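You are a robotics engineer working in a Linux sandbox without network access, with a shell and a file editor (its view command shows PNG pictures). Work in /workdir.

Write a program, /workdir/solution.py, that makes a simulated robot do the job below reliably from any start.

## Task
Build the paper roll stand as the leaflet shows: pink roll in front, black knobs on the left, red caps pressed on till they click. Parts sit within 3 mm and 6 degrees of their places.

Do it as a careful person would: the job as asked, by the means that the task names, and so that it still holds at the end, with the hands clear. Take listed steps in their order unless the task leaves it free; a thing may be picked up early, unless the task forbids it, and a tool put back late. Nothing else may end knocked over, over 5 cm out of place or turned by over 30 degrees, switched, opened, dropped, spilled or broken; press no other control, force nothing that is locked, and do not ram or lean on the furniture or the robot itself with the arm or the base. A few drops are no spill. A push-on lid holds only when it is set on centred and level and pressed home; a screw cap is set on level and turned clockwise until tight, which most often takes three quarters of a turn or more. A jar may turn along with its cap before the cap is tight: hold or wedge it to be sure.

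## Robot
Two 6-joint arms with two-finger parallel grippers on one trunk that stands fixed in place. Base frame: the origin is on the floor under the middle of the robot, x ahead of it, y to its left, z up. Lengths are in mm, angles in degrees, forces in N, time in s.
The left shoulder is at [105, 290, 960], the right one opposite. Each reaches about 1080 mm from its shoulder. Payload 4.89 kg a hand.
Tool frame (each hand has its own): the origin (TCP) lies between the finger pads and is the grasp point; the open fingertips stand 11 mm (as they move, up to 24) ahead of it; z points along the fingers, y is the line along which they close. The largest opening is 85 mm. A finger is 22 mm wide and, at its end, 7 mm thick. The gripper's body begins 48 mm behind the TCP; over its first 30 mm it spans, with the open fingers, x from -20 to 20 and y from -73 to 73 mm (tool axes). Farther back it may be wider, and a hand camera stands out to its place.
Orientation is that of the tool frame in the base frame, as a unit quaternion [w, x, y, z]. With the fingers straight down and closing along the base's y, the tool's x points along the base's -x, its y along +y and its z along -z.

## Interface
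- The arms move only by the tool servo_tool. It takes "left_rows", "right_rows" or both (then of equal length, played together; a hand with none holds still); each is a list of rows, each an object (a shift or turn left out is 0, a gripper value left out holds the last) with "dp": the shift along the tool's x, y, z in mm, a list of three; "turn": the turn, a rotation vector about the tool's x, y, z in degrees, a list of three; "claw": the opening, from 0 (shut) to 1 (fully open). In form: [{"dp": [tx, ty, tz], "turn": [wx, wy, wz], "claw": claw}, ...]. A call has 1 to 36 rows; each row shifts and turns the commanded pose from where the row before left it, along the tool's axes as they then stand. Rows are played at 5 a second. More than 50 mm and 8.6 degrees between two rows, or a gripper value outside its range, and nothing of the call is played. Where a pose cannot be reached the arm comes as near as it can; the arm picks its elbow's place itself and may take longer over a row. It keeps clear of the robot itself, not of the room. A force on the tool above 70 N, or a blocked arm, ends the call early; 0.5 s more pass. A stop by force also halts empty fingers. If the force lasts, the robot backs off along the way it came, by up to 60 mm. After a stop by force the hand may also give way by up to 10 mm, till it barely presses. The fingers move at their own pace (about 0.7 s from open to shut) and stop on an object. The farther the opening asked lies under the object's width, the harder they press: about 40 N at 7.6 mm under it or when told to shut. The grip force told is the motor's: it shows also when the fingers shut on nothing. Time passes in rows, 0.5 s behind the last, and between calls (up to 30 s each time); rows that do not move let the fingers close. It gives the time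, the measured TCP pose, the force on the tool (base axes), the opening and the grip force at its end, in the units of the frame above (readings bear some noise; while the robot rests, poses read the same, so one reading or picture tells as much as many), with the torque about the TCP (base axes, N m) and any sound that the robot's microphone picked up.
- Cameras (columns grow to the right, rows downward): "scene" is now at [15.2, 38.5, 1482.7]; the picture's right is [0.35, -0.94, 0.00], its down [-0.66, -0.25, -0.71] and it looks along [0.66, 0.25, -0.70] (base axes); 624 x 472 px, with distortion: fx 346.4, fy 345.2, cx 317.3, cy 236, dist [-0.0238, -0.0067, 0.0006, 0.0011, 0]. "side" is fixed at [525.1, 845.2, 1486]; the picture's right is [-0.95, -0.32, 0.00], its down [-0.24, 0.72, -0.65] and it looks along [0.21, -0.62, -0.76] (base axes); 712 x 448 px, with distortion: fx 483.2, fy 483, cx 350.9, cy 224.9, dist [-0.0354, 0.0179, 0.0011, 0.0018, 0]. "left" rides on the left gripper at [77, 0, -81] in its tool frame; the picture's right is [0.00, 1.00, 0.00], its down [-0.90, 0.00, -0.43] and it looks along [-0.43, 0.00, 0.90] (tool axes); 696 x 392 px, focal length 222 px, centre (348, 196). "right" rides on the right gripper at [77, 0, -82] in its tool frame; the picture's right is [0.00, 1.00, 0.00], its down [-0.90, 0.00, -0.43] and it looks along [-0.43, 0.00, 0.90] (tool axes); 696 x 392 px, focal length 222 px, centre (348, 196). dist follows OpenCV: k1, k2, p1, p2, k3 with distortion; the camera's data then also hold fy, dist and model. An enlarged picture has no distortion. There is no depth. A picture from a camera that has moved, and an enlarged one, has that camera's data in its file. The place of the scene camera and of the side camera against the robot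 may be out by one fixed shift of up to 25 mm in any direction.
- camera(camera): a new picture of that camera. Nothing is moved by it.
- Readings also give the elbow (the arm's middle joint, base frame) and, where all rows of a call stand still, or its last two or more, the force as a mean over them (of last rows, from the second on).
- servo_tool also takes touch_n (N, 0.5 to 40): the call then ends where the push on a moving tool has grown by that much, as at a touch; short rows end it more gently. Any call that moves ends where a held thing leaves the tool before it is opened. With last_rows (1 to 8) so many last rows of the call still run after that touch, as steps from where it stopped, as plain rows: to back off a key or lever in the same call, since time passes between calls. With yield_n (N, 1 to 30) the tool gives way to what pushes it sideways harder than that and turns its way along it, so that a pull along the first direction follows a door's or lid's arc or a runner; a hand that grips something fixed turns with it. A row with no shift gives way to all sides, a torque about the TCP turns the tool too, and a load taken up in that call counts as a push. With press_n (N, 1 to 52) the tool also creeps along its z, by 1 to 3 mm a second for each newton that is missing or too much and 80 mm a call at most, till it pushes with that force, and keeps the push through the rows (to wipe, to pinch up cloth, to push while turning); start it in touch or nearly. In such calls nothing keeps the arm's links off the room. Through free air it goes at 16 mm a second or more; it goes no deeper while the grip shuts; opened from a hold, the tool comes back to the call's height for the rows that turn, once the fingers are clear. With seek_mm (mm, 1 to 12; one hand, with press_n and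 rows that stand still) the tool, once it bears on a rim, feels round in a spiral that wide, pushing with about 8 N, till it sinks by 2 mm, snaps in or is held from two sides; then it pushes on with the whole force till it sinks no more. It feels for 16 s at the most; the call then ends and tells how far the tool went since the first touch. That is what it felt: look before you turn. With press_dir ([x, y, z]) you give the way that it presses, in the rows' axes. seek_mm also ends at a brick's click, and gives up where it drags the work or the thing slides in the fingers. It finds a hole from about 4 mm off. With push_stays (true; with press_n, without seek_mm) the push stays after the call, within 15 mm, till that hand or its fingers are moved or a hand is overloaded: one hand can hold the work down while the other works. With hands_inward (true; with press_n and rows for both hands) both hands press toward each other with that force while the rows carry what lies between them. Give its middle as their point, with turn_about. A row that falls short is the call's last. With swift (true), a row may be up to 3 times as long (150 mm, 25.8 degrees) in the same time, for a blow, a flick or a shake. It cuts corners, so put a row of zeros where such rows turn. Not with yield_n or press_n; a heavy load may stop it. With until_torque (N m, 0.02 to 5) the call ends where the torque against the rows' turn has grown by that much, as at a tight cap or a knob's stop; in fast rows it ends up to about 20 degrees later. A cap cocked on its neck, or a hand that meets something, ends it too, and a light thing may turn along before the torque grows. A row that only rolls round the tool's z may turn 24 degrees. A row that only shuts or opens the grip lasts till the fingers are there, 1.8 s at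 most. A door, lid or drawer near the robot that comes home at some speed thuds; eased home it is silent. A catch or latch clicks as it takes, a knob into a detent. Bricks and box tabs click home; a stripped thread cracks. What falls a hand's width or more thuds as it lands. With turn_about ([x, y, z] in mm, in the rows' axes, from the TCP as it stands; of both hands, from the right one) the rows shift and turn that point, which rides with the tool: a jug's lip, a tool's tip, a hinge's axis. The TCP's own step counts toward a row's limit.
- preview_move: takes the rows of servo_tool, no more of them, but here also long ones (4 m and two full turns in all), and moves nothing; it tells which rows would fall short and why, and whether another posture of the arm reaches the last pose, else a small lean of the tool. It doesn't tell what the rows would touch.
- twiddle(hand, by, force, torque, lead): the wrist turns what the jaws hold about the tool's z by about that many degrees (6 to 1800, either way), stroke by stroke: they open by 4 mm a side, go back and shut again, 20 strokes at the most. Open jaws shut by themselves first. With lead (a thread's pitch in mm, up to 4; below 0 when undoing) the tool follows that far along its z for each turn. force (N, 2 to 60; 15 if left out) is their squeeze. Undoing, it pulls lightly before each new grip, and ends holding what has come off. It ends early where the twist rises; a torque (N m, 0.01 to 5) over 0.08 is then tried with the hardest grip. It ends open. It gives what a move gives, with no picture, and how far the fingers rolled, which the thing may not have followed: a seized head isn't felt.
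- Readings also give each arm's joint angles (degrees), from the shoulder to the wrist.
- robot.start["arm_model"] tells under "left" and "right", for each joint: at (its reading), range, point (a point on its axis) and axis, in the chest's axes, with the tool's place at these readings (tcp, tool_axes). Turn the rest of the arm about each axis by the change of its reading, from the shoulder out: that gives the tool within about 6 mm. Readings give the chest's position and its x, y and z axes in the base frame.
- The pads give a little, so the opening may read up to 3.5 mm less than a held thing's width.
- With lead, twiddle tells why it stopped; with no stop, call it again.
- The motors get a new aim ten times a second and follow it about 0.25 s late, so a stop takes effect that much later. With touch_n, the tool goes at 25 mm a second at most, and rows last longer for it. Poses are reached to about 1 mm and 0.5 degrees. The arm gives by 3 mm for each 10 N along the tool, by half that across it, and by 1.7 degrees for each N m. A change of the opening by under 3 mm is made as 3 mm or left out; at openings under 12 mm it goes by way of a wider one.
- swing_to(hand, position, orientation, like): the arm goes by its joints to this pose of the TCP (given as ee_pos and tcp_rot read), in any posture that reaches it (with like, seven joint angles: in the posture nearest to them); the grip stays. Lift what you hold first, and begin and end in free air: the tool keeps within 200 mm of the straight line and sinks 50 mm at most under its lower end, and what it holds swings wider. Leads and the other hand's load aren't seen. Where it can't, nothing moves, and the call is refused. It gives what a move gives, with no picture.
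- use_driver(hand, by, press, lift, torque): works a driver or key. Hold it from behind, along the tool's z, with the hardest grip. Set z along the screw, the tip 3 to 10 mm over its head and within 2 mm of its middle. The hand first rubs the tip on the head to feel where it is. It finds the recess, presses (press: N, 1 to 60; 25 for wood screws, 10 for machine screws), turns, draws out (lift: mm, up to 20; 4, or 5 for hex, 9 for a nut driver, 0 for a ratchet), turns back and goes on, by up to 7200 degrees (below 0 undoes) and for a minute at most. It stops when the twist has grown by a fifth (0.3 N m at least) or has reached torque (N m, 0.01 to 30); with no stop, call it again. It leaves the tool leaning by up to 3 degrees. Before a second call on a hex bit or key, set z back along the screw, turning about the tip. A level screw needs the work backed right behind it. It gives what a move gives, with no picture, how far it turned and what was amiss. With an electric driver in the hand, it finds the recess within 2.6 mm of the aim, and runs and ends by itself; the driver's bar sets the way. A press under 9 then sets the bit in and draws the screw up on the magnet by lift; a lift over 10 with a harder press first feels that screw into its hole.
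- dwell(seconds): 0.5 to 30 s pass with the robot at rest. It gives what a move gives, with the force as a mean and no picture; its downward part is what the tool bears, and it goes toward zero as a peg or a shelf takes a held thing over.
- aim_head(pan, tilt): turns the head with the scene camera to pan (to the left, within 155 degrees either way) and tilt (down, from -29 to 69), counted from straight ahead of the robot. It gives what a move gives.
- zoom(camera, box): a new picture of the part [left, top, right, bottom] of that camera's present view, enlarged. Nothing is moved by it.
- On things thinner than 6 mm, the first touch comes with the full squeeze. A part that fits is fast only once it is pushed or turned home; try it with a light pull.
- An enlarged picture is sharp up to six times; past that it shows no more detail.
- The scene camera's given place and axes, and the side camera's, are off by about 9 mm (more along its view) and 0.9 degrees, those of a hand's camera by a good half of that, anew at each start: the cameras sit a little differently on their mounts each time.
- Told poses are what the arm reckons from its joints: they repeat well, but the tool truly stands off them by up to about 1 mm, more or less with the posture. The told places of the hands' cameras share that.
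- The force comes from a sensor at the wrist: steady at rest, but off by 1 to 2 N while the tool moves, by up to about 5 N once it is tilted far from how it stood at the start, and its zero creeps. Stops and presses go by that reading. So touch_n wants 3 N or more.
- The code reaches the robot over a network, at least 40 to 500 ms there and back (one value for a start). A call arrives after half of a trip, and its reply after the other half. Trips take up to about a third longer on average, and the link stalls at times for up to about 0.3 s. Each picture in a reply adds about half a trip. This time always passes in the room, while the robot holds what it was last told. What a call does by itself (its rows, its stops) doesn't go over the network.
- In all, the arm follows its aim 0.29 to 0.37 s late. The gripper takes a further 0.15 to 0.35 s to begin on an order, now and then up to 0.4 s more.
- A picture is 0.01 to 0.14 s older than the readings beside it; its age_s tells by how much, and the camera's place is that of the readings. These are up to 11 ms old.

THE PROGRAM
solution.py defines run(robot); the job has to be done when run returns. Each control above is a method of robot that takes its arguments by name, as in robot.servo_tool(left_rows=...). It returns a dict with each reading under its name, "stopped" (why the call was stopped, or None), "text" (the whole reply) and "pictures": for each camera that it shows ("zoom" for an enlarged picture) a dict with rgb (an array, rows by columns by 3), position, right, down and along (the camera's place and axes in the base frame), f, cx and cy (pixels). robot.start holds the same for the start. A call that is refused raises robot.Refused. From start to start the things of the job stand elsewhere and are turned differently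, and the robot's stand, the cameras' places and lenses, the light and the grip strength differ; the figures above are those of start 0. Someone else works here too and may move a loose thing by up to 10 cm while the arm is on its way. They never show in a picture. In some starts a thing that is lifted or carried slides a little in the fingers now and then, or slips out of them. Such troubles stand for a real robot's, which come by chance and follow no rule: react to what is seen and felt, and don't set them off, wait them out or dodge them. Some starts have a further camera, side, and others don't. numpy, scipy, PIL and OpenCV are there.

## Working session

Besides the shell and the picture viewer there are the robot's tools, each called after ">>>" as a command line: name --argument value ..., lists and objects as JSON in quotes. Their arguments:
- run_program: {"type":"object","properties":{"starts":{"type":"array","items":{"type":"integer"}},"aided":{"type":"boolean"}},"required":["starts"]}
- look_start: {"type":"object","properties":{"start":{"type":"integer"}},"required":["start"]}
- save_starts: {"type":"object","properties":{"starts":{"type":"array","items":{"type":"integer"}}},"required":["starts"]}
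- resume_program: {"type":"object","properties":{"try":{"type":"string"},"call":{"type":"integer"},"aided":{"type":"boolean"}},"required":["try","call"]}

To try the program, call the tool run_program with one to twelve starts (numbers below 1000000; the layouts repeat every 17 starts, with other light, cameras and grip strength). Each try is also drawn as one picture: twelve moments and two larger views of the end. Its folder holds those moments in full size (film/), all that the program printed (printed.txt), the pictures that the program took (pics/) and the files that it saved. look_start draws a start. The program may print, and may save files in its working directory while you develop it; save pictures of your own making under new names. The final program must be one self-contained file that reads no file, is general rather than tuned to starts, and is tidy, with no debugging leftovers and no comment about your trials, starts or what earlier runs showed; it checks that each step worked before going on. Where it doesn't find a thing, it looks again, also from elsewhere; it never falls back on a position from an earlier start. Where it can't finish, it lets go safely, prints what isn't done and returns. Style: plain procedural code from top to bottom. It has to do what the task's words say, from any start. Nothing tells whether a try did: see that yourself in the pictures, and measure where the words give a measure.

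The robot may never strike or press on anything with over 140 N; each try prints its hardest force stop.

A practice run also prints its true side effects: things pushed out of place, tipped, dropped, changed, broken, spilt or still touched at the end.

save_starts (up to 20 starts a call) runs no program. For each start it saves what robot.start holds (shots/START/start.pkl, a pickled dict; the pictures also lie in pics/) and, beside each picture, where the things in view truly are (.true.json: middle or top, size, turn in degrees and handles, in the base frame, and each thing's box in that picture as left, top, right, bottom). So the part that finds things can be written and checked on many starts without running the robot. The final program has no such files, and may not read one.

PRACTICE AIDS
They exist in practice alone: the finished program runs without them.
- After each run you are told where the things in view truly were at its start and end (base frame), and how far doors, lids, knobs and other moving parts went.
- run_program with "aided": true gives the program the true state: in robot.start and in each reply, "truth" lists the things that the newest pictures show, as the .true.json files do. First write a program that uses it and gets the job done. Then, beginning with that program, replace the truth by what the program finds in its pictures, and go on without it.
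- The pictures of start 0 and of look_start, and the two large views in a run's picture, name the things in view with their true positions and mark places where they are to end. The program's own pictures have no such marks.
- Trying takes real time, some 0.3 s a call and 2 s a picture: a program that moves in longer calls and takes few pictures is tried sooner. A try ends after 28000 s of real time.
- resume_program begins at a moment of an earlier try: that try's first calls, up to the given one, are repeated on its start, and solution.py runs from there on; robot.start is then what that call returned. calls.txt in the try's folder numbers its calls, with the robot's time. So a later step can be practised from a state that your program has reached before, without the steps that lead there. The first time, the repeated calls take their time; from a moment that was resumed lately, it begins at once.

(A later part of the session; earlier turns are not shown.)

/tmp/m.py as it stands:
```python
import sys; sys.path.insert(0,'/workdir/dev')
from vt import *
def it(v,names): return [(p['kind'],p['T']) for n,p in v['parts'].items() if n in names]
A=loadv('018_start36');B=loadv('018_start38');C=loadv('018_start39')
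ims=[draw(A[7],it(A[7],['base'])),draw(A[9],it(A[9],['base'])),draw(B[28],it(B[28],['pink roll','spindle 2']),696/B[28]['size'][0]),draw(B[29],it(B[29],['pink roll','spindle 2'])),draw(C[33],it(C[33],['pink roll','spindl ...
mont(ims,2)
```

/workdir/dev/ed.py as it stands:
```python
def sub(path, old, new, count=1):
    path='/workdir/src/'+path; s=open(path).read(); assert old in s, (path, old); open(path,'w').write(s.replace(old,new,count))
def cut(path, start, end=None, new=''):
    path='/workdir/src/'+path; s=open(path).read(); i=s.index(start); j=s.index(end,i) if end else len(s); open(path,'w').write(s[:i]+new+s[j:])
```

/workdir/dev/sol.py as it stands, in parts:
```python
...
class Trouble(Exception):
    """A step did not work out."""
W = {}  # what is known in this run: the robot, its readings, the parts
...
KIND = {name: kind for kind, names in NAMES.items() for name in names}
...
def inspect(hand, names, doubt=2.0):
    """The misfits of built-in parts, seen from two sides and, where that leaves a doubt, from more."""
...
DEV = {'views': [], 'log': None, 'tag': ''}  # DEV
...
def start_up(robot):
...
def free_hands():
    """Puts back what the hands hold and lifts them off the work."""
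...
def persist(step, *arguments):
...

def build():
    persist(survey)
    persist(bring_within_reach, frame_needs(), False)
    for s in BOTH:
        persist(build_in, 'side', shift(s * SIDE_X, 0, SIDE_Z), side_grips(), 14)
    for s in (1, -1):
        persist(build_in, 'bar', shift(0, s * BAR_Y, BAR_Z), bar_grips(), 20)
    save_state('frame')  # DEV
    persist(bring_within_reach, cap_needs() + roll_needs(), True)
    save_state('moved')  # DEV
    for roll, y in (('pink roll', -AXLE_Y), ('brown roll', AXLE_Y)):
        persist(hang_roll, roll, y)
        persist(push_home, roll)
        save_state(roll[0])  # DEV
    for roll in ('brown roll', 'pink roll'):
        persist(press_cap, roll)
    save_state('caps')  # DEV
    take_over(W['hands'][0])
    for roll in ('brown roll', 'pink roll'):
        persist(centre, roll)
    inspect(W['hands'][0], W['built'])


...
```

```bash
cd /workdir && cat src/g_stand.py src/h_rolls.py
```

```text
# ---------------------------------------------------------------- moving the stand within reach

FORK_SLANT = 31  # between a bar and the line of the fingers when both touch it


def footprint_gaps(poses, skip=()):
    """For each pose of the base, its distance from the things that lie round it."""
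    things = [apply(p['T'], SKIN[p['kind']]) for name, p in W['parts'].items() if name not in ['base', *W['built'], *skip]]
    points = np.vstack(things)
    points = points[(points[:, 2] < W['table'] + 45) & (norm(points - pose_of('base')[:3, 3], axis=1) < 480)]
    points = points[np.unique(np.floor(points[:, :2] / 6) @ [1, 1000], return_index=True)[1]]
    return np.array([(abs(apply(inv(T), points)[:, :2]) - [115, 100]).max(1).min() for T in poses])


def handles(angle):
    """Holds for moving the stand, in its frame: (tool pose, cost, opening, width to shut on or None).

    To slide it, the fingers pinch a bar or the rim.  A pinch does not bear the twist that turning takes,
    so for that the open fingers straddle a bar at a slant, like a fork.
    """
    bars = [inv(pose_of('base')) @ pose_of(name) for name in W['built'] if KIND[name] == 'bar']
    if angle:
        slant = turn(Z, np.sign(angle) * (90 - FORK_SLANT - 5))
        return [(shift(T[:3, 3] + [x, 0, 0]) @ slant @ G, abs(x) / 30, 60, None) for T in bars for x in (0, -12, 12)
                for G, _ in pinch(60, (0, 0, 9), -Z, Y, 0)]
    if bars:
        return [(T @ G, cost, 24, 12) for T in bars for lean in (0, -20, 20) for x in (0, -30, 30)
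                for G, cost in pinch(12, (x, 0, 11), leaning(lean, X), Y, abs(lean) / 10 + abs(x) / 30)]
    return [(G, cost, 32, 21.5) for s in BOTH for lean in (0, -15, 15) for y in (0, -45, 45) for G, cost in
            pinch(21.5, (104.2 * s, y, 24.5 + abs(lean) / 7), leaning(lean, Y), X, abs(lean) / 8 + abs(y) / 20)]


def choose_handle(hand, start, goal, angle):
    path = [start] + spaced(start, goal, 25)
    options = []
    for G, cost, opening, width in handles(angle):
        if abs(np.diff([posture(hand, T @ G)[1] for T in path])).max() < 90:
            options.append((cost + max(reach_cost(hand, T @ G) for T in path), G, opening, width))
    for cost, G, opening, width in sorted(options, key=lambda option: option[0]):
        if cost < np.inf and clearance(hand, pose_of('base') @ G, opening, (), 8) > 0.5:
            return G, opening, width
    return None


def drag(hand, to=None, angle=0):
    """Slides the stand's middle to a place, or turns the stand about its middle."""
    def goal():
        return pose_of('base') @ turn(Z, angle) if angle else shift(to - pose_of('base')[:3, 3]) @ pose_of('base')

    start = pose_of('base')
    handle = choose_handle(hand, start, goal(), angle)
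    if handle is None:
        raise Trouble('there is no hold on the stand')
    G, opening, width = handle
    log('drag', start[:2, 3], heading(start[:, 0]), '->', to, angle, 'grip', G[:3, 3], G[:3, 2])  # DEV
    hover(hand, lambda: raised(hand, pose_of('base') @ G, 75), 60)
    if apart(start, pose_of('base'))[0] > 15:
        raise Trouble('the stand has been moved')
    grip = pose_of('base') @ G
    slide(hand, raised(hand, grip, 40), opening=opening)
    if slide(hand, grip, 5, touch_n=6) and apart(W[hand]['T'], grip)[0] > 3:
        raise Trouble('the fingers met something on their way to the stand')
    if width:
        close_on(hand, width)
    else:
        G = G @ turn(Z, -np.sign(angle) * 5)
    end = goal() @ turn(Z, 3 * np.sign(angle))
    poses = [T @ G for T in spaced(pose_of('base'), end, 10)]
    for _ in range(25):
        batch, poses = poses[:12], poses[12:]
        if play(hand, batch, loaded=True):
            poses = batch[np.argmin([sum(apart(T, W[hand]['T'])) for T in batch]) + 1:] + poses
        log('   dragging', W[hand]['force'], W['reply'][hand + '_wrist_torque'], W[hand]['opening'], *apart(W[hand]['T'], W[hand]['aim']))  # DEV
        if not poses or norm(W[hand]['force']) > 35:
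            break
    pose = W[hand]['T'] @ inv(G)
    set_stand(shift(*pose[:2, 3], W['table']) @ turn(Z, heading(pose[:, 0])))
    eased = W[hand]['T'] @ turn(Z, np.sign(angle) * 5)
    if play(hand, [eased], loaded=True):
        play(hand, [eased], loaded=True)
    let_go(hand, 12 if width else 0, 75)
    set_fingers(hand, 60)
    if not track_stand(snap(hand)):
        find_stand(hand)


def stand_moves(hand, goal):
    """Free moves that take the stand to the goal: a slide, a turn and a slide, as far as they are needed."""
    start = pose_of('base')
    angle = wrap(heading(goal[:, 0]) - heading(start[:, 0]))
    spots = [start[:3, 3]] + [goal[:3, 3] + [x, y, 0] for x in range(-60, 61, 20) for y in range(-60, 61, 20)]
    spots.sort(key=lambda p: 1.5 * norm(p - goal[:3, 3]) + norm(p - start[:3, 3]))
    least = min(6, footprint_gaps([start])[0] - 1)
    for spot in spots[:30] if abs(angle) > 3 else [goal[:3, 3]]:
        A, B = shift(spot - start[:3, 3]) @ start, shift(spot - goal[:3, 3]) @ goal
        legs = [(start, A, 0, least), (A, B, angle, 18), (B, goal, 0, 6)]
        legs = [leg for leg in legs if max(apart(*leg[:2])) > 3]
        if all(footprint_gaps(spaced(a, b, 12)).min() > gap and choose_handle(hand, a, b, turning)
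               for a, b, turning, gap in legs):
            return [(b[:3, 3], turning) for a, b, turning, gap in legs]
    return None


def shortfall(T, needs):
    """How badly the hands reach what they need with the stand at T; needs are (hand, tool poses on the stand)."""
    worst = 0
    for hand, tools in needs:
        options = sorted(((reach_cost(hand, T @ G) + cost, T @ G) for G, cost in tools), key=lambda option: option[0])
        worst = max(worst, next((cost for cost, tool in options
                                 if cost == np.inf or wrist_clearance(hand, tool, KIND, 8) > 2), np.inf))
        if worst == np.inf:
            break
    return worst


def stand_places(needs, yaws, skip):
    """The best poses for the stand with their costs, as if the skipped things were gone; yaws come with a cost."""
    table = W['table frame']
    here = (inv(table) @ pose_of('base'))[:3, 3]
    efforts = sorted((np.hypot(x - here[0], y - here[1]) / 40 + cost, x, y, yaw) for yaw, cost in yaws
                     for x in range(-180, 181, 15) for y in range(30, int(W['extent'][0][1]) + 85, -15))
    goals = [table @ shift(x, y, 0) @ turn(Z, yaw) for _, x, y, yaw in efforts]
    ranked = []
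    for (effort, *_), T, gap in zip(efforts, goals, footprint_gaps(goals, skip)):
        if gap > 10 and (len(ranked) < 30 or effort < ranked[29][0]):
            ranked.append((effort + shortfall(T, needs) + max(0, 45 - gap) / 10, T))
            ranked.sort(key=lambda item: item[0])
    return ranked[:30] or [(np.inf, None)]


def make_way(bar, goal):
    """Moves a bar aside that lies where the stand is to go."""
    W['parts']['way'] = {'kind': 'base', 'T': goal}
    spots = free_spots(bar, np.eye(4))
    del W['parts']['way']
    move_to_table(bar, bar_grips(), spots)


def bring_within_reach(needs, facing):
    """Slides the stand, no farther than it takes, to where the needs are in reach and, if asked, it faces the robot."""
    hand = W['hands'][0]
    bar = min(NAMES['bar'], key=lambda name: norm(middle_of(name) - middle_of('base')))
    for _ in range(4):
        yaw = heading((inv(W['table frame']) @ pose_of('base'))[:, 0])
        now = np.inf if facing and abs(yaw) > 35 else shortfall(pose_of('base'), needs)
        if now < 6:
            return
        yaws = [0, -15, 15, -30, 30] + [yaw] * int(abs(yaw) < 30) if facing else [yaw]
        yaws = [(a, abs(wrap(a - yaw)) / 15 + facing * abs(a) / 30) for a in yaws]
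        places = stand_places(needs, yaws, ())
        cost, goal = stand_places(needs, yaws, [bar])[0] if bar not in W['built'] else places[0]
        log('stand cost', now, places[0][0], cost)  # DEV
        if cost + 5 < min(now, places[0][0]):
            make_way(bar, goal)
            places = stand_places(needs, yaws, ())
        moves = next(filter(None, (stand_moves(hand, T) for cost, T in places if cost < now - 2)), None)
        if moves is None:
            return
        take_over(hand)
        for to, angle in moves:
            drag(hand, to, angle)


# ---------------------------------------------------------------- rolls, spindles and caps

KNOB_GAP = 31  # between the knob and the roll while the two are carried
LANE = skin([box(-320, 110, -14, 14, -14, 14), box(-70, 70, -40, 40, -14, 34)], 8)  # the room that threading takes


def fingertip_pushes(point, way):
    """Tool poses that put the edge of the shut fingertips at the point, to push along x (way 1) or against it."""
    poses = []
    for (slant, cost), swing in itertools.product(((60, 0), (75, 0.5), (45, 0.5)), (0, 25, 50, -25, 65)):
        sin, cos = np.sin(np.radians(slant)), np.cos(np.radians(slant))
        z = np.array([way * cos, 0, -sin])
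        origin = -11 * np.array([way * sin, 0, cos]) - fingertip(0) * z
        for s in BOTH:
            G = frame(origin, z, s * Y)
            poses.append((shift(point) @ turn(X, swing) @ G, cost + abs(swing) / 25 + (way * G[0, 0] > 0)))
    return poses


def best_push(hand, spindle, way, length):
    """The best tool pose, in the spindle's frame, to push it by that length at its knob (way 1) or at its tip."""
    start = same_poses(spindle)[0]
    tools = fingertip_pushes((-20 if way > 0 else 202, 0, 0), way)
    for cost, G in sorted(((cost + reach_cost(hand, start @ G, 20), G) for G, cost in tools), key=lambda o: o[0]):
        poses = [start @ shift(way * x, 0, 0) @ G for x in (-12, length)]
        if cost < np.inf and all(spare_reach(hand, T) > 5 and clearance(hand, T, 0, [spindle], 8) > 2 for T in poses):
            return G
    return None


def push_spindle(hand, spindle, way, length):
    """Pushes a spindle along itself with the shut fingertips, which stay at its end."""
    start, G = same_poses(spindle)[0], best_push(hand, spindle, way, length)
    if G is None:
        raise Trouble(f'the {hand} hand cannot get at {spindle}')
    travel(hand, start @ shift(-12 * way, 0, 0) @ G, 0)
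    slide(hand, start @ shift(way * length, 0, 0) @ G, 3, touch_n=6)
    W['parts'][spindle]['T'] = start @ shift((inv(start) @ W[hand]['T'] @ inv(G))[0, 3], 0, 0)


def shift_spindle(spindle, by):
    """Has whichever hand gets at it push a spindle along itself; gives that hand."""
    way = np.sign(by)
    hand = min(W['hands'], key=lambda h: best_push(h, spindle, way, abs(by)) is None)
    take_over(hand)
    push_spindle(hand, spindle, way, abs(by))
    draw_back(hand, spindle, way)
    return hand


def draw_back(hand, spindle, way):
    slide(hand, shift(-12 * way * pose_of(spindle)[:3, 0]) @ W[hand]['aim'])


def threading_cost(hand, G, skip, T):
    """What it costs to thread a roll that lies at T, x the way the spindle goes in, with the grip G on the spindle."""
    reach = max(reach_cost(hand, T @ shift(x, 0, 0) @ G) for x in (-300, -130))
    if reach == np.inf or min(clearance(hand, T @ shift(x, 0, 0) @ G, 28, skip, 8) for x in (-300, -225, -150)) < 6:
        return np.inf
    gap = gap_to_parts(apply(T, LANE), skip, 30)
    return reach + beyond_table(apply(T, [(-210, 0, 0)])) / 12 + (30 - gap) / 8 if gap > 6 else np.inf


def threading_spots(hand, G, roll, spindle):
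    """The best poses on the table to thread a roll at, with their costs."""
    table, spots, best = W['table frame'], [], []
    for x, y, yaw in itertools.product(range(-400, 401, 25), range(-250, 101, 15), range(0, 360, 15)):
        T = table @ shift(x, y, 26) @ turn(Z, yaw)
        if beyond_table(apply(T, [(-65, -30, 0), (-65, 30, 0), (65, -30, 0), (65, 30, 0)])) < 10:
            spots.append((np.hypot(x, y) / 200 + beyond_table(apply(T, [(-210, 0, 0)])) / 12, T))
    for least, T in sorted(spots, key=lambda spot: spot[0]):
        if len(best) > 5 and least > best[5][1]:
            break
        line = apply(T, [(x, 0, -8) for x in range(-310, 101, 30)])
        beside = distance(SOLIDS['spindle'], apply(inv(pose_of(spindle)), line[8:])).min()
        if beside > 55 and gap_to_parts(line, [roll, spindle], 20) == 20:
            take = min(reach_cost(W['hands'][0], T @ frame((0, 0, 12), -Z, s * Y)) for s in BOTH)
            best.append((T, norm((T - table)[:2, 3]) / 200 + take + threading_cost(hand, G, [roll, spindle], T)))
            best.sort(key=lambda spot: spot[1])
    return [spot for spot in best[:6] if spot[1] < np.inf]


def lay_out(roll):
    """Gets a roll and a spindle to lie so that one hand can thread them; gives that hand and the spindle."""
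    spare = [name for name in NAMES['spindle'] if name not in W['threaded'].values()]
    for attempt in range(2):
        takes = [(hand, name, choose_grip(hand, name, spindle_grips(), [(same_poses(name)[0], 0)]))
                 for hand in W['hands'] for name in sorted(spare, key=lambda n: norm(middle_of(n) - shoulder(hand)))]
        for hand, spindle, G in [(hand, name, choice[1]) for hand, name, choice in takes if choice]:
            for T in [same_poses(roll)[0] @ turn(Z, a) for a in (0, 180)]:
                if T[2, 3] < W['table'] + 29 and threading_cost(hand, G, [roll, spindle], T) < 14:
                    W['parts'][roll]['T'] = T
                    return hand, spindle
            spots = [(T @ turn(Z, a), cost) for T, cost in threading_spots(hand, G, roll, spindle) for a in (0, 180)]
            if spots:
                turned = move_to_table(roll, roll_grips(), spots) % 2
                W['parts'][roll]['T'] = pose_of(roll) @ turn(Z, 180 * turned)
                return hand, spindle
        if not attempt:
            spots = [(T, cost + min(20, reach_cost(W['hands'][0], T @ spindle_grips()[0][0])))
                     for T, cost in free_spots(spare[0], LIES['spindle'][1][0])]
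            move_to_table(spare[0], spindle_grips(True), spots)
    raise Trouble(f'there is no room to thread the {roll}')


def sight(hand, roll, spindle):
    """Measures the spindle's tip and the roll's bore in one picture; gives how far the roll has moved along."""
    before = pose_of(roll)
    close = snap(hand, np.vstack([apply(pose_of(spindle), [(170, 0, 0)]), apply(before, [(-70, 0, 22)])]), 24)
    wide = snap(hand)
    track_in_hand(hand, spindle, [wide])
    track_in_hand(hand, spindle, [wide, close], np.eye(6)[[0, 2, 3, 4, 5]])
    if not track(roll, [close], np.eye(6)[[1, 2]], 12, 0, before):
        W['lost'].append(roll)
        raise Trouble(f'the {roll} is not where it was')


def thread(hand, spindle, roll):
    """Pushes a spindle into the roll that lies on the table, as far as the grip allows."""
    def goal(gap):
        return pose_of(roll) @ shift(-70 - gap, 0, -0.3)

    take_over(hand)
    pick_up(hand, spindle, spindle_grips(), [(goal(227), 0)], [roll])
    travel(hand, tool_for(hand, spindle, goal(227)))
    sight(hand, roll, spindle)
    slide(hand, tool_for(hand, spindle, goal(212)), 5)
    sight(hand, roll, spindle)
    slide(hand, tool_for(hand, spindle, goal(207)), 5)
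    slide(hand, tool_for(hand, spindle, goal(177)), 3, touch_n=5)
    rested = pose_of(roll)
    track(roll, [snap(hand, apply(rested, [(-70, 0, -26), (-40, 0, 26)]), 30)], np.eye(6)[:2], 30, 0, rested)
    pushed = (inv(rested) @ pose_of(roll))[0, 3]
    W['parts'][roll]['T'] = shift(0, 0, W['table'] + 26 - rested[2, 3]) @ pose_of(roll)
    if pushed > 12:
        slide(hand, tool_for(hand, spindle, rested @ shift(-70 - 227, 0, 0)), 5)
        raise Trouble(f'{spindle} missed the bore of the {roll}')
    slide(hand, tool_for(hand, spindle, rested @ shift(pushed - 70 - SPINDLE_GRIP - 20, 0, -0.8)), 5, touch_n=8)
    let_go(hand, 12, 60)
    W['parts'][spindle]['T'] = pose_of(roll) @ shift(-70 - SPINDLE_GRIP - 20, 0, -1.5)
    W['threaded'][roll] = spindle


def find_knob(roll, spindle, views):
    """Finds a spindle that sticks in a roll; gives the gap between its knob and the roll, None if there is none."""
    fits = []
    for T, gap in itertools.product([pose_of(roll) @ turn(Z, a) for a in (0, 180)], range(2, 190, 6)):
        guess = T @ shift(-70 - gap, 0, -3.5 if gap > 70 else -1.5)
        if colour_agrees('spindle', guess, views):
            freedom = np.eye(6)[[0, 5] if gap > 50 else [0]]  # half way in, it can sit askew
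            fits.append((*fit('spindle', guess, views, freedom, [spindle], T), T))
    found, agree, T = max(fits, key=lambda result: result[1], default=(None, 0, None))
    log('knob', len(fits), agree, *([(inv(T) @ found)[:3, 3]] if fits else []), 'view', views[0].get('id'))  # DEV
    if agree < 0.4:
        return None
    W['parts'][roll]['T'] = T
    W['parts'][spindle] = {'kind': 'spindle', 'T': found}
    return -70 - (inv(T) @ found)[0, 3]


def measure_gap(hand, roll):
    """Looks at a threaded roll on the table; gives the gap between it and the knob."""
    spindle = W['threaded'][roll]
    ends = apply(pose_of(roll), list(itertools.product((-200, -120, -40, 30, 100), (-40, 40), [0])))
    views = [look_from_above(hand, apply(pose_of(roll), [-50, 0, 0]), 190, points=ends)]
    entry = W['parts'].pop(spindle)
    gap = find_knob(roll, spindle, views) if track(roll, views, far=30, angle=15) else None
    if gap is None:
        W['parts'][spindle] = entry
        W['lost'] += [roll, spindle]
        raise Trouble(f'the {roll} with {spindle} is not where it was')
    return gap


def hang_roll(roll, y):
    """Threads a roll on the table and lays it between the sides with its spindle in their slots."""
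    hand = W['hands'][0]
    if roll not in W['threaded']:
        thread(*lay_out(roll), roll)
    spindle = W['threaded'][roll]
    take_over(hand)
    for _ in range(4):
        gap = measure_gap(hand, roll)
        if 24 < gap < KNOB_GAP + 6:
            break
        hand = shift_spindle(spindle, gap - KNOB_GAP)
    else:
        raise Trouble(f'{spindle} does not go through the {roll}')
    place = shift(0, y, AXLE_Z - 1.5)
    goals = [(pose_of('base') @ shift(0, 0, 2) @ place, 0)]
    hand = hand_for(roll, roll_grips(), goals, [spindle])
    pick_up(hand, roll, roll_grips(), goals, riders=[spindle])
    aside = shift(-np.clip((29 - gap) / 2, 0, 1.5), 0, 0)
    seat(hand, roll, aside @ place, 50)
    let_go(hand, 5, 60)
    enter(roll, place)
    enter(spindle, shift(KNOB_X, y, AXLE_Z))
    W['parts'][spindle]['T'] = pose_of('base') @ aside @ shift(-70 - gap, y, AXLE_Z)
    if max(inspect(hand, [roll, spindle], 15)) > 15:
        W['built'] = [name for name in W['built'] if name not in (roll, spindle)]
        W['lost'] += [roll, spindle]
        raise Trouble(f'the {roll} does not hang in its place')


def push_home(roll):
    """Pushes a hung roll's spindle in from the left until the knob is at the side."""
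    spindle = W['threaded'][roll]
    for _ in range(3):
        short = KNOB_X + 1.5 - on_stand(spindle)[0, 3]
        if short < 2:
            return
        if max(inspect(shift_spindle(spindle, short), [roll, spindle], 15)) > 15:
            break
    raise Trouble(f'{spindle} does not go home')


def cap_places(y):
    return [(shift(CAP_X, y, AXLE_Z) @ turn(X, swing), abs(swing) / 20) for swing in (0, 20, 35, -20, 50)]


def cap_needs():
    presses = [(T @ G, a + b) for T, a in cap_places(AXLE_Y)[:3] for G, b in cap_grips()]
    return [('right', presses), ('left', fingertip_pushes((KNOB_X - 20, AXLE_Y, AXLE_Z), 1))]


def nudge_both(targets):
    reply = call('servo_tool', **{hand + '_rows': rows_for(W[hand]['aim'], [T] * 3) for hand, T in targets.items()})
    for hand, T in targets.items():
        W[hand].update(aim=T, samples=0)
    return reply


def press_cap(roll):
    """The right hand presses a cap on a roll's spindle until it clicks, while the left one backs the knob."""
    spindle = W['threaded'][roll]
    places = cap_places(W['places'][spindle][1, 3])
    goals = [(pose_of('base') @ T, cost) for T, cost in places]
    caps = [name for name in NAMES['cap'] if name not in W['built']]
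    cap = next((name for name in caps if choose_grip('right', name, cap_grips(), goals, [spindle])), None)
    if cap is None:
        cap = caps[0]
        spots = [spot for lie, _ in LIES['cap'][:2] for spot in free_spots(cap, lie, ['right'])]
        move_to_table(cap, cap_grips(True), serving(cap, spots, ['right'], cap_grips(), goals, [spindle]))
    take_over('right')
    place = places[pick_up('right', cap, cap_grips(), goals, [spindle])][0]

    def goal(x):
        return tool_for('right', cap, pose_of('base') @ shift(x, 0, 0) @ place)

    hover('right', lambda: goal(32))
    stand = pose_of('base')
    axis = stand[:3, 0]
    close = [snap('right', apply(stand @ place, [(-5, 0, 0), (55, 0, 0)]), 22)]
    track_in_hand('right', cap, close)
    push_spindle('left', spindle, 1, KNOB_X + 1.5 - on_stand(spindle)[0, 3])
    slide('right', goal(18), 5)
    slide('right', goal(7), 3, touch_n=8)
    home, start = W['left']['T'][:3, 3], W['right']['force']
    for _ in range(40):
        reply = nudge_both({'right': shift(-1.5 * axis) @ W['right']['aim'],
                            'left': shift(0.9 * (home - W['left']['T'][:3, 3])) @ W['left']['aim']})
        R = stand[:3, :3]  # DEV
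        log('press', on_stand(cap)[:3, 3] - place[:3, 3], 'F', (W['right']['force'] - start) @ R, 'L', (W['left']['T'][:3, 3] - home) @ R, W['left']['force'] @ R, W['right']['opening'])  # DEV
        clicked = any(sound in reply['text'] for sound in ('click', 'snap'))
        if clicked or reply['stopped'] or (W['right']['force'] - start) @ axis > 48:
            break
    nudge_both({'right': W['right']['T'], 'left': shift(-3 * axis) @ W['left']['T']})
    draw_back('left', spindle, 1)
    if not clicked:
        slide('right', goal(25), 3, touch_n=12)
        raise Trouble(f'{cap} did not click on')
    slide('right', goal(0), 3)
    let_go('right', 12, 50)
    enter(cap, place)
    enter(spindle, W['places'][spindle])


def centre(roll):
    """Brings a capped spindle and its roll to the middle of their play between the sides."""
    spindle, hand = W['threaded'][roll], W['hands'][0]
    for _ in range(4):
        if max(inspect(hand, [roll, spindle], 5)) > 6:
            break
        if on_stand(spindle)[0, 3] < KNOB_X - 1:
            hand = shift_spindle(spindle, KNOB_X + 0.5 - on_stand(spindle)[0, 3])
        elif abs(on_stand(roll)[0, 3]) > 1.5:
            goals = [(pose_of('base') @ W['places'][roll], 0)]
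            hand = hand_for(roll, roll_grips(), goals, [spindle])
            off = on_stand(roll)[0, 3]
            pick_up(hand, roll, roll_grips(), goals, [spindle], lift=1.5)
            slide(hand, shift(-off * pose_of('base')[:3, 0]) @ W[hand]['aim'], 2)
            slide(hand, shift(0, 0, -1.5) @ W[hand]['aim'])
            let_go(hand, 5, 60)
            enter(roll, W['places'][roll])
        else:
            return
    raise Trouble(f'the {roll} does not hang in the middle')
```

```bash
cd /workdir && for d in runs/020_* runs/019_*; do echo $d; grep misfits $d/log.txt | tail -1 | cut -c1-260; done; cat dev/s.py; cat dev/ed.py; cat dev/m.py
```

```text
runs/020_start41
[951|460] misfits {'side 1': 0.3, 'side 2': 0.6, 'bar 2': 26.5, 'bar 1': 1.1, 'cap 1': 0.8, 'spindle 2': 1.4, 'cap 2': 1.0, 'spindle 1': 0.3, 'brown roll': 0.7, 'pink roll': 0.5}
runs/020_start44
[783|335] misfits {'side 1': 0.7, 'side 2': 0.5, 'bar 2': inf, 'bar 1': 0.5, 'pink roll': 1.5, 'brown roll': 1.7, 'cap 1': 0.6, 'spindle 2': 0.7, 'cap 2': 0.3, 'spindle 1': 1.0}
runs/020_start59
[615|321] misfits {'side 2': 0.3, 'side 1': 0.1, 'bar 1': 2.0, 'bar 2': 0.6, 'pink roll': 1.0, 'brown roll': 1.6, 'cap 1': 0.5, 'spindle 2': 0.9, 'cap 2': 0.4, 'spindle 1': 0.9}
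runs/020_start64
[671|346] misfits {'side 1': 0.9, 'side 2': 0.6, 'bar 1': inf, 'bar 2': 0.6, 'pink roll': 1.5, 'cap 1': 1.4, 'spindle 1': 0.9, 'cap 2': 1.2, 'spindle 2': 0.8, 'brown roll': 1.2}
runs/020_start65
[306|144] misfits {'bar 1': 7.0}
runs/020_start70
[934|446] misfits {'side 1': 0.4, 'side 2': 0.1, 'bar 1': 1.3, 'bar 2': 0.5, 'pink roll': 1.1, 'cap 1': 0.6, 'spindle 1': 0.4, 'cap 2': 0.1, 'spindle 2': 1.2, 'brown roll': 1.2}
runs/019_start41
[232|119] misfits {'bar 1': 0.5}
runs/019_start43
[716|349] misfits {'side 1': 0.5, 'side 2': 0.4, 'bar 1': inf, 'bar 2': 0.7, 'pink roll': 1.4, 'brown roll': 1.5, 'cap 1': 0.3, 'spindle 1': 1.3, 'cap 2': 0.6, 'spindle 2': 1.0}
runs/019_start44
runs/019_start45
[199|97] misfits {'bar 1': 0.7}
runs/019_start46
[195|97] misfits {'bar 2': 0.3}
runs/019_start50
[543|258] misfits {'pink roll': 3.0, 'spindle 1': 2.2}
runs/019_start53
[132|66] misfits {'side 1': 0.4}
runs/019_start55
[688|322] misfits {'side 1': 0.3, 'side 2': 0.2, 'bar 1': 0.6, 'bar 2': 0.3, 'pink roll': 1.0, 'brown roll': 1.2, 'cap 1': 0.8, 'spindle 2': 0.6, 'cap 2': 0.8, 'spindle 1': 0.9}
import sys,glob,re
for d in sorted(glob.glob(f'/workdir/runs/{sys.argv[1]}*')):
    L=open(d+'/log.txt').read().split('\n')[:-1]
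    print('==',d.split('/')[-1],L[-1][:10])
    out=[]
    for l in L:
        m=re.match(r'\[(\d+)\|(\d+)\] (.*)',l)
        if not m: continue
        t,n,s=m.groups()
        if s.startswith('TROUBLE'): out.append(f'[{t}] {s}')
        elif s.startswith('in hand'):
            v=[float(x) for x in re.findall(r'-?\d+\.\d*',s[s.index('['):])]
            if max(map(abs,v[:3]))>2.5 or max(map(abs,v[3:6]))>2: out.append(f'[{t}] {s}')
        elif s.startswith('seat'):
            v=[float(x) for x in re.findall(r'-?\d+\.\d*',s[s.index('['):])]
            if v[2]>2.5: out.append(f'[{t}] {s[:s.index("]")+1]}')
        elif s.startswith(('seek','drag ')): out.append(f'[{t}] {s[:70]}')
        elif 'left the tool' in s or 'thud' in s or 'leaves' in s: out.append(f'[{t}] {s[-120:]}')
    print('\n'.join(re.sub(' +',' ',o) for o in out))
    mis=[l for l in L if 'misfits' in l]
    if mis: print(re.sub("[' ]",'',mis[-1]))
def sub(path, old, new, count=1):
    path='/workdir/src/'+path; s=open(path).read(); assert old in s, (path, old); open(path,'w').write(s.replace(old,new,count))
def cut(path, start, end=None, new=''):
    path='/workdir/src/'+path; s=open(path).read(); i=s.index(start); j=s.index(end,i) if end else len(s); open(path,'w').write(s[:i]+new+s[j:])
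"""python dev/m.py scale cols run:id:names ..."""
import sys; sys.path.insert(0,'/workdir/dev')
from vt import *
s=float(sys.argv[1]); ims=[]; C={}
for a in sys.argv[3:]:
    r,i,*n=a.split(':'); n=n[0].replace('_',' ').split(',') if n else []
    L=C.setdefault(r,None) or C.__setitem__(r,loadv(r)) or C[r]; v=L[int(i)]
    w=L[min(v['id']+1,len(L)-1)] if 'next' in n else v
    ims.append(draw(v,[(p['kind'],p['T']) for k,p in w['parts'].items() if k in n or 'all' in n and p['kind'] in EDGES],s*696/v['size'][0],label=r[-2:]+':'+i))
mont(ims,int(sys.argv[2]))
```

```bash
cd /workdir && cat > dev/build.py <<'E'
import sys,glob,re
final='final' in sys.argv
tail=[a for a in sys.argv[1:] if a.endswith('.py')]
files=sorted(f for f in glob.glob('/workdir/src/*.py') if not (tail and 'append' not in sys.argv and f.split('/')[-1].startswith('z_')))
src=''.join(open(f).read() for f in files)
if final:
    src='\n'.join(l for l in src.split('\n') if not l.rstrip().endswith('# DEV'))
    src=re.sub(r'\n{4,}','\n\n\n',src).rstrip('\n')+'\n'
if not tail: open('/workdir/dev/sol.py','w').write(src)
src+=''.join('\n\n'+open(f).read() for f in tail)
open('/workdir/solution.py','w').write(src)
compile(src,'solution.py','exec'); print(len(src.split('\n')),'lines')
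E
python - <<'E'
import sys; sys.path.insert(0,'dev')
from ed import *
cut('z_main.py',"    inspect(W['hands'][0], W['built'])",None,'''    persist(check_stand)


def run(robot):
    start_up(robot)
    try:
        build()
        print('The stand is built.')
    except Trouble as trouble:
        left_out = [name for name in KIND if name not in ['base', *W['built']]]
        print(f'Not finished: {trouble}.  Parts not built in:', ', '.join(left_out) or 'none')
        free_hands()
''')
sub('z_main.py','def build():','''def check_stand():
    """Measures the finished stand, but for the bars: the rolls hide them, and they were measured as they went in."""
    names = [name for name in W['built'] if KIND[name] != 'bar']
    out = [name for name, off in zip(names, inspect(W['hands'][0], names)) if off > 3]
    if out:
        raise Trouble('out of place: ' + ', '.join(out))


def build():''')
E
python dev/build.py
```

```text
2169 lines
```

>>> run_program --starts '[73,83,77,79,84,82]'

```text
start 73: the program ran to its end; ended at 782 s after 315 calls; force stops 0; side effects: none; picture: runs/021_start73/film.png
truly, at the start (base frame, mm): roll stand base middle [843.0, 213.0, 752.0], turned -83.0 degrees; slotted side middle [709.0, 38.0, 787.0], turned -91.0 degrees; notched bar middle [625.0, 230.0, 751.0], turned -88.0 degrees; slotted side middle [749.0, -24.0, 787.0], turned -89.0 degrees; notched bar middle [692.0, 248.0, 751.0], turned -91.0 degrees; pink bag paper roll middle [851.0, 496.0, 775.0], turned -101.0 degrees; spindle middle [662.0, 492.0, 762.0], turned 7.0 degrees; brown bag paper roll middle [837.0, 423.0, 775.0], turned -101.0 degrees; spindle middle [710.0, 499.0, 762.0], turned -172.0 degrees; spindle cap middle [690.0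, -74.0, 751.0], turned 104.0 degrees; spindle cap middle [874.0, -49.0, 751.0], turned 24.0 degrees; blue sleeve middle [667.0, -245.0, 774.0], turned -90.0 degrees; spindle rest middle [686.0, 496.0, 751.0], turned 8.0 degrees; pink sleeve middle [755.0, -245.0, 774.0], turned -90.0 degrees; plain tube middle [667.0, -330.0, 787.0], turned -90.0 degrees
truly, at the end (base frame, mm): roll stand base middle [843.0, 213.0, 752.0], turned -83.0 degrees; slotted side middle [833.0, 295.0, 797.0], turned -83.0 degrees; notched bar middle [774.0, 204.0, 786.0], turned -83.0 degrees; slotted side middle [855.0, 130.0, 797.0], turned -83.0 degrees; notched bar middle [915.0, 221.0, 786.0], turned -82.0 degrees; pink bag paper roll middle [811.0, 207.0, 824.0], turned -173.0 degrees; spindle middle [810.0, 212.0, 826.0], turned 7.0 degrees; brown bag paper roll middle [878.0, 217.0, 824.0], turned -173.0 degrees; spindle middle [878.0, 222.0, 826.0], turned 7.0 degrees; spindle cap middle [824.0, 103.0, 826.0], turned 7.0 degrees; spindle cap middle [892.0, 113.0, 826.0], turned 7.0 degrees; paper roll stand leaflet middle [1097.0, 228.0, 873.0], turned -95.0 degrees; plain tube middle [667.0, -330.0, 787.0], turned -90.0 degrees; roll cradle middle [844.0, 460.0, 750.0], turned -101.0 degrees; pink sleeve middle [755.0, -245.0, 774.0], turned -90.0 degrees; green sleeve middle [843.0, -245.0, 774.0], turned -90.0 degrees
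The stand is built.

start 83: the program ran to its end; ended at 632 s after 336 calls; force stops 0; side effects: none; picture: runs/021_start83/film.png
truly, at the start (base frame, mm): roll stand base middle [821.0, 201.0, 752.0], turned -93.0 degrees; slotted side middle [750.0, 47.0, 787.0], turned -94.0 degrees; notched bar middle [648.0, 220.0, 751.0], turned -91.0 degrees; slotted side middle [755.0, -14.0, 787.0], turned -90.0 degrees; notched bar middle [692.0, 220.0, 751.0], turned -90.0 degrees; pink bag paper roll middle [827.0, 478.0, 775.0], turned -91.0 degrees; spindle middle [665.0, 462.0, 762.0], turned -4.0 degrees; brown bag paper roll middle [825.0, 403.0, 775.0], turned -91.0 degrees; spindle middle [713.0, 459.0, 762.0], turned 177.0 degrees; spindle cap middle [740.0, -82.0, 751.0], turned -16.0 degrees; spindle cap middle [910.0, -44.0, 751.0], turned -157.0 degrees; blue sleeve middle [667.0, -245.0, 774.0], turned -90.0 degrees; spindle rest middle [689.0, 461.0, 751.0], turned -4.0 degrees; pink sleeve middle [755.0, -245.0, 774.0], turned -90.0 degrees; plain tube middle [667.0, -330.0, 787.0], turned -90.0 degrees; plain tube middle [755.0, -330.0, 787.0], turned -90.0 degrees
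truly, at the end (base frame, mm): roll stand base middle [821.0, 201.0, 752.0], turned -93.0 degrees; slotted side middle [826.0, 283.0, 797.0], turned -93.0 degrees; notched bar middle [751.0, 205.0, 786.0], turned -93.0 degrees; slotted side middle [817.0, 118.0, 797.0], turned -93.0 degrees; notched bar middle [892.0, 197.0, 786.0], turned -93.0 degrees; pink bag paper roll middle [787.0, 203.0, 824.0], turned 177.0 degrees; spindle middle [787.0, 207.0, 826.0], turned -3.0 degrees; brown bag paper roll middle [855.0, 198.0, 824.0], turned 177.0 degrees; spindle middle [856.0, 203.0, 826.0], turned -3.0 degrees; spindle cap middle [781.0, 97.0, 826.0], turned -3.0 degrees; spindle cap middle [850.0, 93.0, 826.0], turned 177.0 degrees; paper roll stand leaflet middle [1105.0, 172.0, 873.0], turned -104.0 degrees; plain tube middle [667.0, -330.0, 787.0], turned -90.0 degrees; roll cradle middle [826.0, 441.0, 750.0], turned -91.0 degrees; pink sleeve middle [755.0, -245.0, 774.0], turned -90.0 degrees; spindle rest middle [690.0, 461.0, 751.0], turned -4.0 degrees
The stand is built.

start 77: the program ran to its end; ended at 37 s after 18 calls; force stops 0; side effects: none; picture: runs/021_start77/film.png
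truly, at the start (base frame, mm): roll stand base middle [699.0, -476.0, 752.0], turned -134.0 degrees; slotted side middle [555.0, -552.0, 787.0], turned -138.0 degrees; notched bar middle [648.0, -252.0, 751.0], turned -127.0 degrees; slotted side middle [548.0, -645.0, 787.0], turned -152.0 degrees; notched bar middle [626.0, -353.0, 751.0], turned -141.0 degrees; pink bag paper roll middle [935.0, -337.0, 775.0], turned -123.0 degrees; spindle middle [848.0, -153.0, 762.0], turned -38.0 degrees; brown bag paper roll middle [894.0, -400.0, 775.0], turned -123.0 degrees; spindle middle [886.0, -183.0, 762.0], turned 143.0 degrees; spindle cap middle [367.0, -630.0, 751.0], turned 12.0 degrees; spindle cap middle [483.0, -713.0, 751.0], turned -29.0 degrees; blue sleeve middle [263.0, -680.0, 774.0], turned -135.0 degrees; pink sleeve middle [325.0, -742.0, 774.0], turned -135.0 degrees; plain tube middle [203.0, -740.0, 787.0], turned -135.0 degrees; green sleeve middle [387.0, -805.0, 774.0], turned -135.0 degrees; plain tube middle [265.0, -803.0, 787.0], turned -135.0 degrees
truly, at the end (base frame, mm): roll stand base middle [699.0, -476.0, 752.0], turned -134.0 degrees; slotted side middle [555.0, -552.0, 787.0], turned -138.0 degrees; notched bar middle [648.0, -252.0, 751.0], turned -127.0 degrees; slotted side middle [548.0, -645.0, 787.0], turned -152.0 degrees; notched bar middle [626.0, -353.0, 751.0], turned -141.0 degrees; pink bag paper roll middle [935.0, -337.0, 775.0], turned -123.0 degrees; spindle middle [848.0, -153.0, 762.0], turned -38.0 degrees; brown bag paper roll middle [894.0, -400.0, 775.0], turned -123.0 degrees; spindle middle [886.0, -183.0, 762.0], turned 143.0 degrees; spindle cap middle [367.0, -630.0, 751.0], turned 12.0 degrees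; spindle cap middle [483.0, -713.0, 751.0], turned -29.0 degrees; blue sleeve middle [263.0, -680.0, 774.0], turned -135.0 degrees; pink sleeve middle [325.0, -742.0, 774.0], turned -135.0 degrees; plain tube middle [203.0, -740.0, 787.0], turned -135.0 degrees; green sleeve middle [387.0, -805.0, 774.0], turned -135.0 degrees; plain tube middle [265.0, -803.0, 787.0], turned -135.0 degrees
survey: no clear way for the right hand
survey: no clear way for the right hand
survey: no clear way for the right hand
survey: no clear way for the right hand
survey: no clear way for the right hand
survey: no clear way for the right hand
Not finished: no clear way for the right hand.  Parts not built in: bar 1, bar 2, pink roll, side 1, side 2, brown roll, spindle 1, spindle 2, cap 1, cap 2

start 79: the program ran to its end; ended at 815 s after 359 calls; force stops 0; side effects: none; picture: runs/021_start79/film.png
truly, at the start (base frame, mm): roll stand base middle [763.0, -521.0, 752.0], turned -45.0 degrees; slotted side middle [590.0, -590.0, 787.0], turned -148.0 degrees; notched bar middle [544.0, -431.0, 751.0], turned -127.0 degrees; slotted side middle [511.0, -595.0, 787.0], turned -135.0 degrees; notched bar middle [652.0, -415.0, 751.0], turned -142.0 degrees; pink bag paper roll middle [968.0, -376.0, 775.0], turned -142.0 degrees; spindle middle [806.0, -206.0, 762.0], turned -53.0 degrees; brown bag paper roll middle [909.0, -422.0, 775.0], turned -142.0 degrees; spindle middle [836.0, -245.0, 762.0], turned 128.0 degrees; spindle cap middle [477.0, -629.0, 751.0], turned -135.0 degrees; spindle cap middle [510.0, -670.0, 751.0], turned 92.0 degrees; blue sleeve middle [298.0, -716.0, 774.0], turned -135.0 degrees; pink sleeve middle [361.0, -778.0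, 774.0], turned -135.0 degrees; plain tube middle [238.0, -776.0, 787.0], turned -135.0 degrees; green sleeve middle [423.0, -840.0, 774.0], turned -135.0 degrees
truly, at the end (base frame, mm): roll stand base middle [671.0, -473.0, 752.0], turned -107.0 degrees; slotted side middle [694.0, -393.0, 797.0], turned -107.0 degrees; notched bar middle [738.0, -493.0, 786.0], turned 73.0 degrees; slotted side middle [647.0, -552.0, 797.0], turned -107.0 degrees; notched bar middle [602.0, -451.0, 786.0], turned 73.0 degrees; pink bag paper roll middle [637.0, -465.0, 824.0], turned 163.0 degrees; spindle middle [639.0, -460.0, 826.0], turned 163.0 degrees; brown bag paper roll middle [909.0, -422.0, 775.0], turned -142.0 degrees; spindle middle [744.0, -652.0, 751.0], turned 137.0 degrees; spindle cap middle [477.0, -629.0, 751.0], turned -135.0 degrees; spindle cap middle [510.0, -670.0, 751.0], turned 92.0 degrees; paper roll stand leaflet middle [966.0, -725.0, 873.0], turned -136.0 degrees; green sleeve middle [423.0, -840.0, 774.0], turned -135.0 degrees; roll cradle middle [939.0, -399.0, 750.0], turned -142.0 degrees; pink sleeve middle [361.0, -778.0, 774.0], turned -135.0 degrees; plain tube middle [363.0, -900.0, 787.0], turned -135.0 degrees
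hang_roll: there is no room to thread the brown roll
hang_roll: there is no room to thread the brown roll
hang_roll: there is no room to thread the brown roll
hang_roll: there is no room to thread the brown roll
hang_roll: there is no room to thread the brown roll
hang_roll: there is no room to thread the brown roll
Not finished: there is no room to thread the brown roll.  Parts not built in: brown roll, spindle 1, cap 1, cap 2

start 84: the program ran to its end; ended at 712 s after 354 calls; force stops 0; side effects: none; picture: runs/021_start84/film.png
truly, at the start (base frame, mm): roll stand base middle [748.0, -498.0, 752.0], turned -133.0 degrees; slotted side middle [612.0, -614.0, 787.0], turned -128.0 degrees; notched bar middle [624.0, -335.0, 751.0], turned -137.0 degrees; slotted side middle [525.0, -622.0, 787.0], turned -134.0 degrees; notched bar middle [603.0, -457.0, 751.0], turned -133.0 degrees; pink bag paper roll middle [1011.0, -367.0, 775.0], turned -148.0 degrees; spindle middle [871.0, -195.0, 762.0], turned -29.0 degrees; brown bag paper roll middle [947.0, -407.0, 775.0], turned -148.0 degrees; spindle middle [913.0, -218.0, 762.0], turned 152.0 degrees; spindle cap middle [462.0, -725.0, 751.0], turned -101.0 degrees; spindle cap middle [547.0, -754.0, 751.0], turned -139.0 degrees; blue sleeve middle [298.0, -716.0, 774.0], turned -135.0 degrees; pink sleeve middle [361.0, -778.0, 774.0], turned -135.0 degrees; plain tube middle [238.0, -776.0, 787.0], turned -135.0 degrees; green sleeve middle [423.0, -840.0, 774.0], turned -135.0 degrees; plain tube middle [301.0, -838.0, 787.0], turned -135.0 degrees
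truly, at the end (base frame, mm): roll stand base middle [664.0, -421.0, 752.0], turned -133.0 degrees; slotted side middle [721.0, -360.0, 797.0], turned -133.0 degrees; notched bar middle [611.0, -372.0, 786.0], turned -133.0 degrees; slotted side middle [607.0, -481.0, 797.0], turned -133.0 degrees; notched bar middle [716.0, -469.0, 786.0], turned -133.0 degrees; pink bag paper roll middle [638.0, -397.0, 824.0], turned 137.0 degrees; spindle middle [641.0, -394.0, 826.0], turned 137.0 degrees; brown bag paper roll middle [687.0, -445.0, 824.0], turned 137.0 degrees; spindle middle [692.0, -440.0, 826.0], turned 137.0 degrees; spindle cap middle [616.0, -520.0, 826.0], turned 137.0 degrees; spindle cap middle [566.0, -474.0, 826.0], turned 137.0 degrees; paper roll stand leaflet middle [812.0, -748.0, 873.0], turned -137.0 degrees; pink sleeve middle [361.0, -778.0, 774.0], turned -135.0 degrees; blue sleeve middle [298.0, -716.0, 774.0], turned -135.0 degrees; green sleeve middle [423.0, -840.0, 774.0], turned -135.0 degrees
The stand is built.

start 82: the program ran to its end; ended at 702 s after 356 calls; force stops 0; side effects: none; picture: runs/021_start82/film.png
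truly, at the start (base frame, mm): roll stand base middle [889.0, 197.0, 752.0], turned -88.0 degrees; slotted side middle [796.0, 35.0, 787.0], turned -90.0 degrees; notched bar middle [697.0, 188.0, 751.0], turned -90.0 degrees; slotted side middle [824.0, -13.0, 787.0], turned -89.0 degrees; notched bar middle [742.0, 173.0, 751.0], turned -94.0 degrees; pink bag paper roll middle [893.0, 490.0, 775.0], turned -63.0 degrees; spindle middle [723.0, 491.0, 762.0], turned -2.0 degrees; brown bag paper roll middle [927.0, 423.0, 775.0], turned -63.0 degrees; spindle middle [771.0, 489.0, 762.0], turned 179.0 degrees; spindle cap middle [700.0, -31.0, 751.0], turned -113.0 degrees; spindle cap middle [885.0, -93.0, 751.0], turned 99.0 degrees; spindle rest middle [747.0, 490.0, 751.0], turned -2.0 degrees; blue sleeve middle [717.0, -245.0, 774.0], turned -90.0 degrees; plain tube middle [717.0, -330.0, 787.0], turned -90.0 degrees; pink sleeve middle [805.0, -245.0, 774.0], turned -90.0 degrees; plain tube middle [805.0, -330.0, 787.0], turned -90.0 degrees
truly, at the end (base frame, mm): roll stand base middle [889.0, 197.0, 752.0], turned -88.0 degrees; slotted side middle [886.0, 280.0, 797.0], turned -88.0 degrees; notched bar middle [818.0, 194.0, 786.0], turned -88.0 degrees; slotted side middle [893.0, 114.0, 797.0], turned -88.0 degrees; notched bar middle [960.0, 200.0, 786.0], turned 92.0 degrees; pink bag paper roll middle [856.0, 194.0, 824.0], turned -178.0 degrees; spindle middle [855.0, 200.0, 826.0], turned 2.0 degrees; brown bag paper roll middle [924.0, 197.0, 824.0], turned -178.0 degrees; spindle middle [924.0, 202.0, 826.0], turned -178.0 degrees; spindle cap middle [860.0, 90.0, 826.0], turned -178.0 degrees; spindle cap middle [928.0, 92.0, 826.0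], turned 2.0 degrees; pink sleeve middle [805.0, -245.0, 774.0], turned -90.0 degrees; green sleeve middle [893.0, -245.0, 774.0], turned -90.0 degrees; blue sleeve middle [717.0, -245.0, 774.0], turned -90.0 degrees; plain tube middle [717.0, -330.0, 787.0], turned -90.0 degrees; roll cradle middle [910.0, 457.0, 750.0], turned -63.0 degrees
build_in: the grip missed
build_in: bar 1 is not where it was
The stand is built.
```

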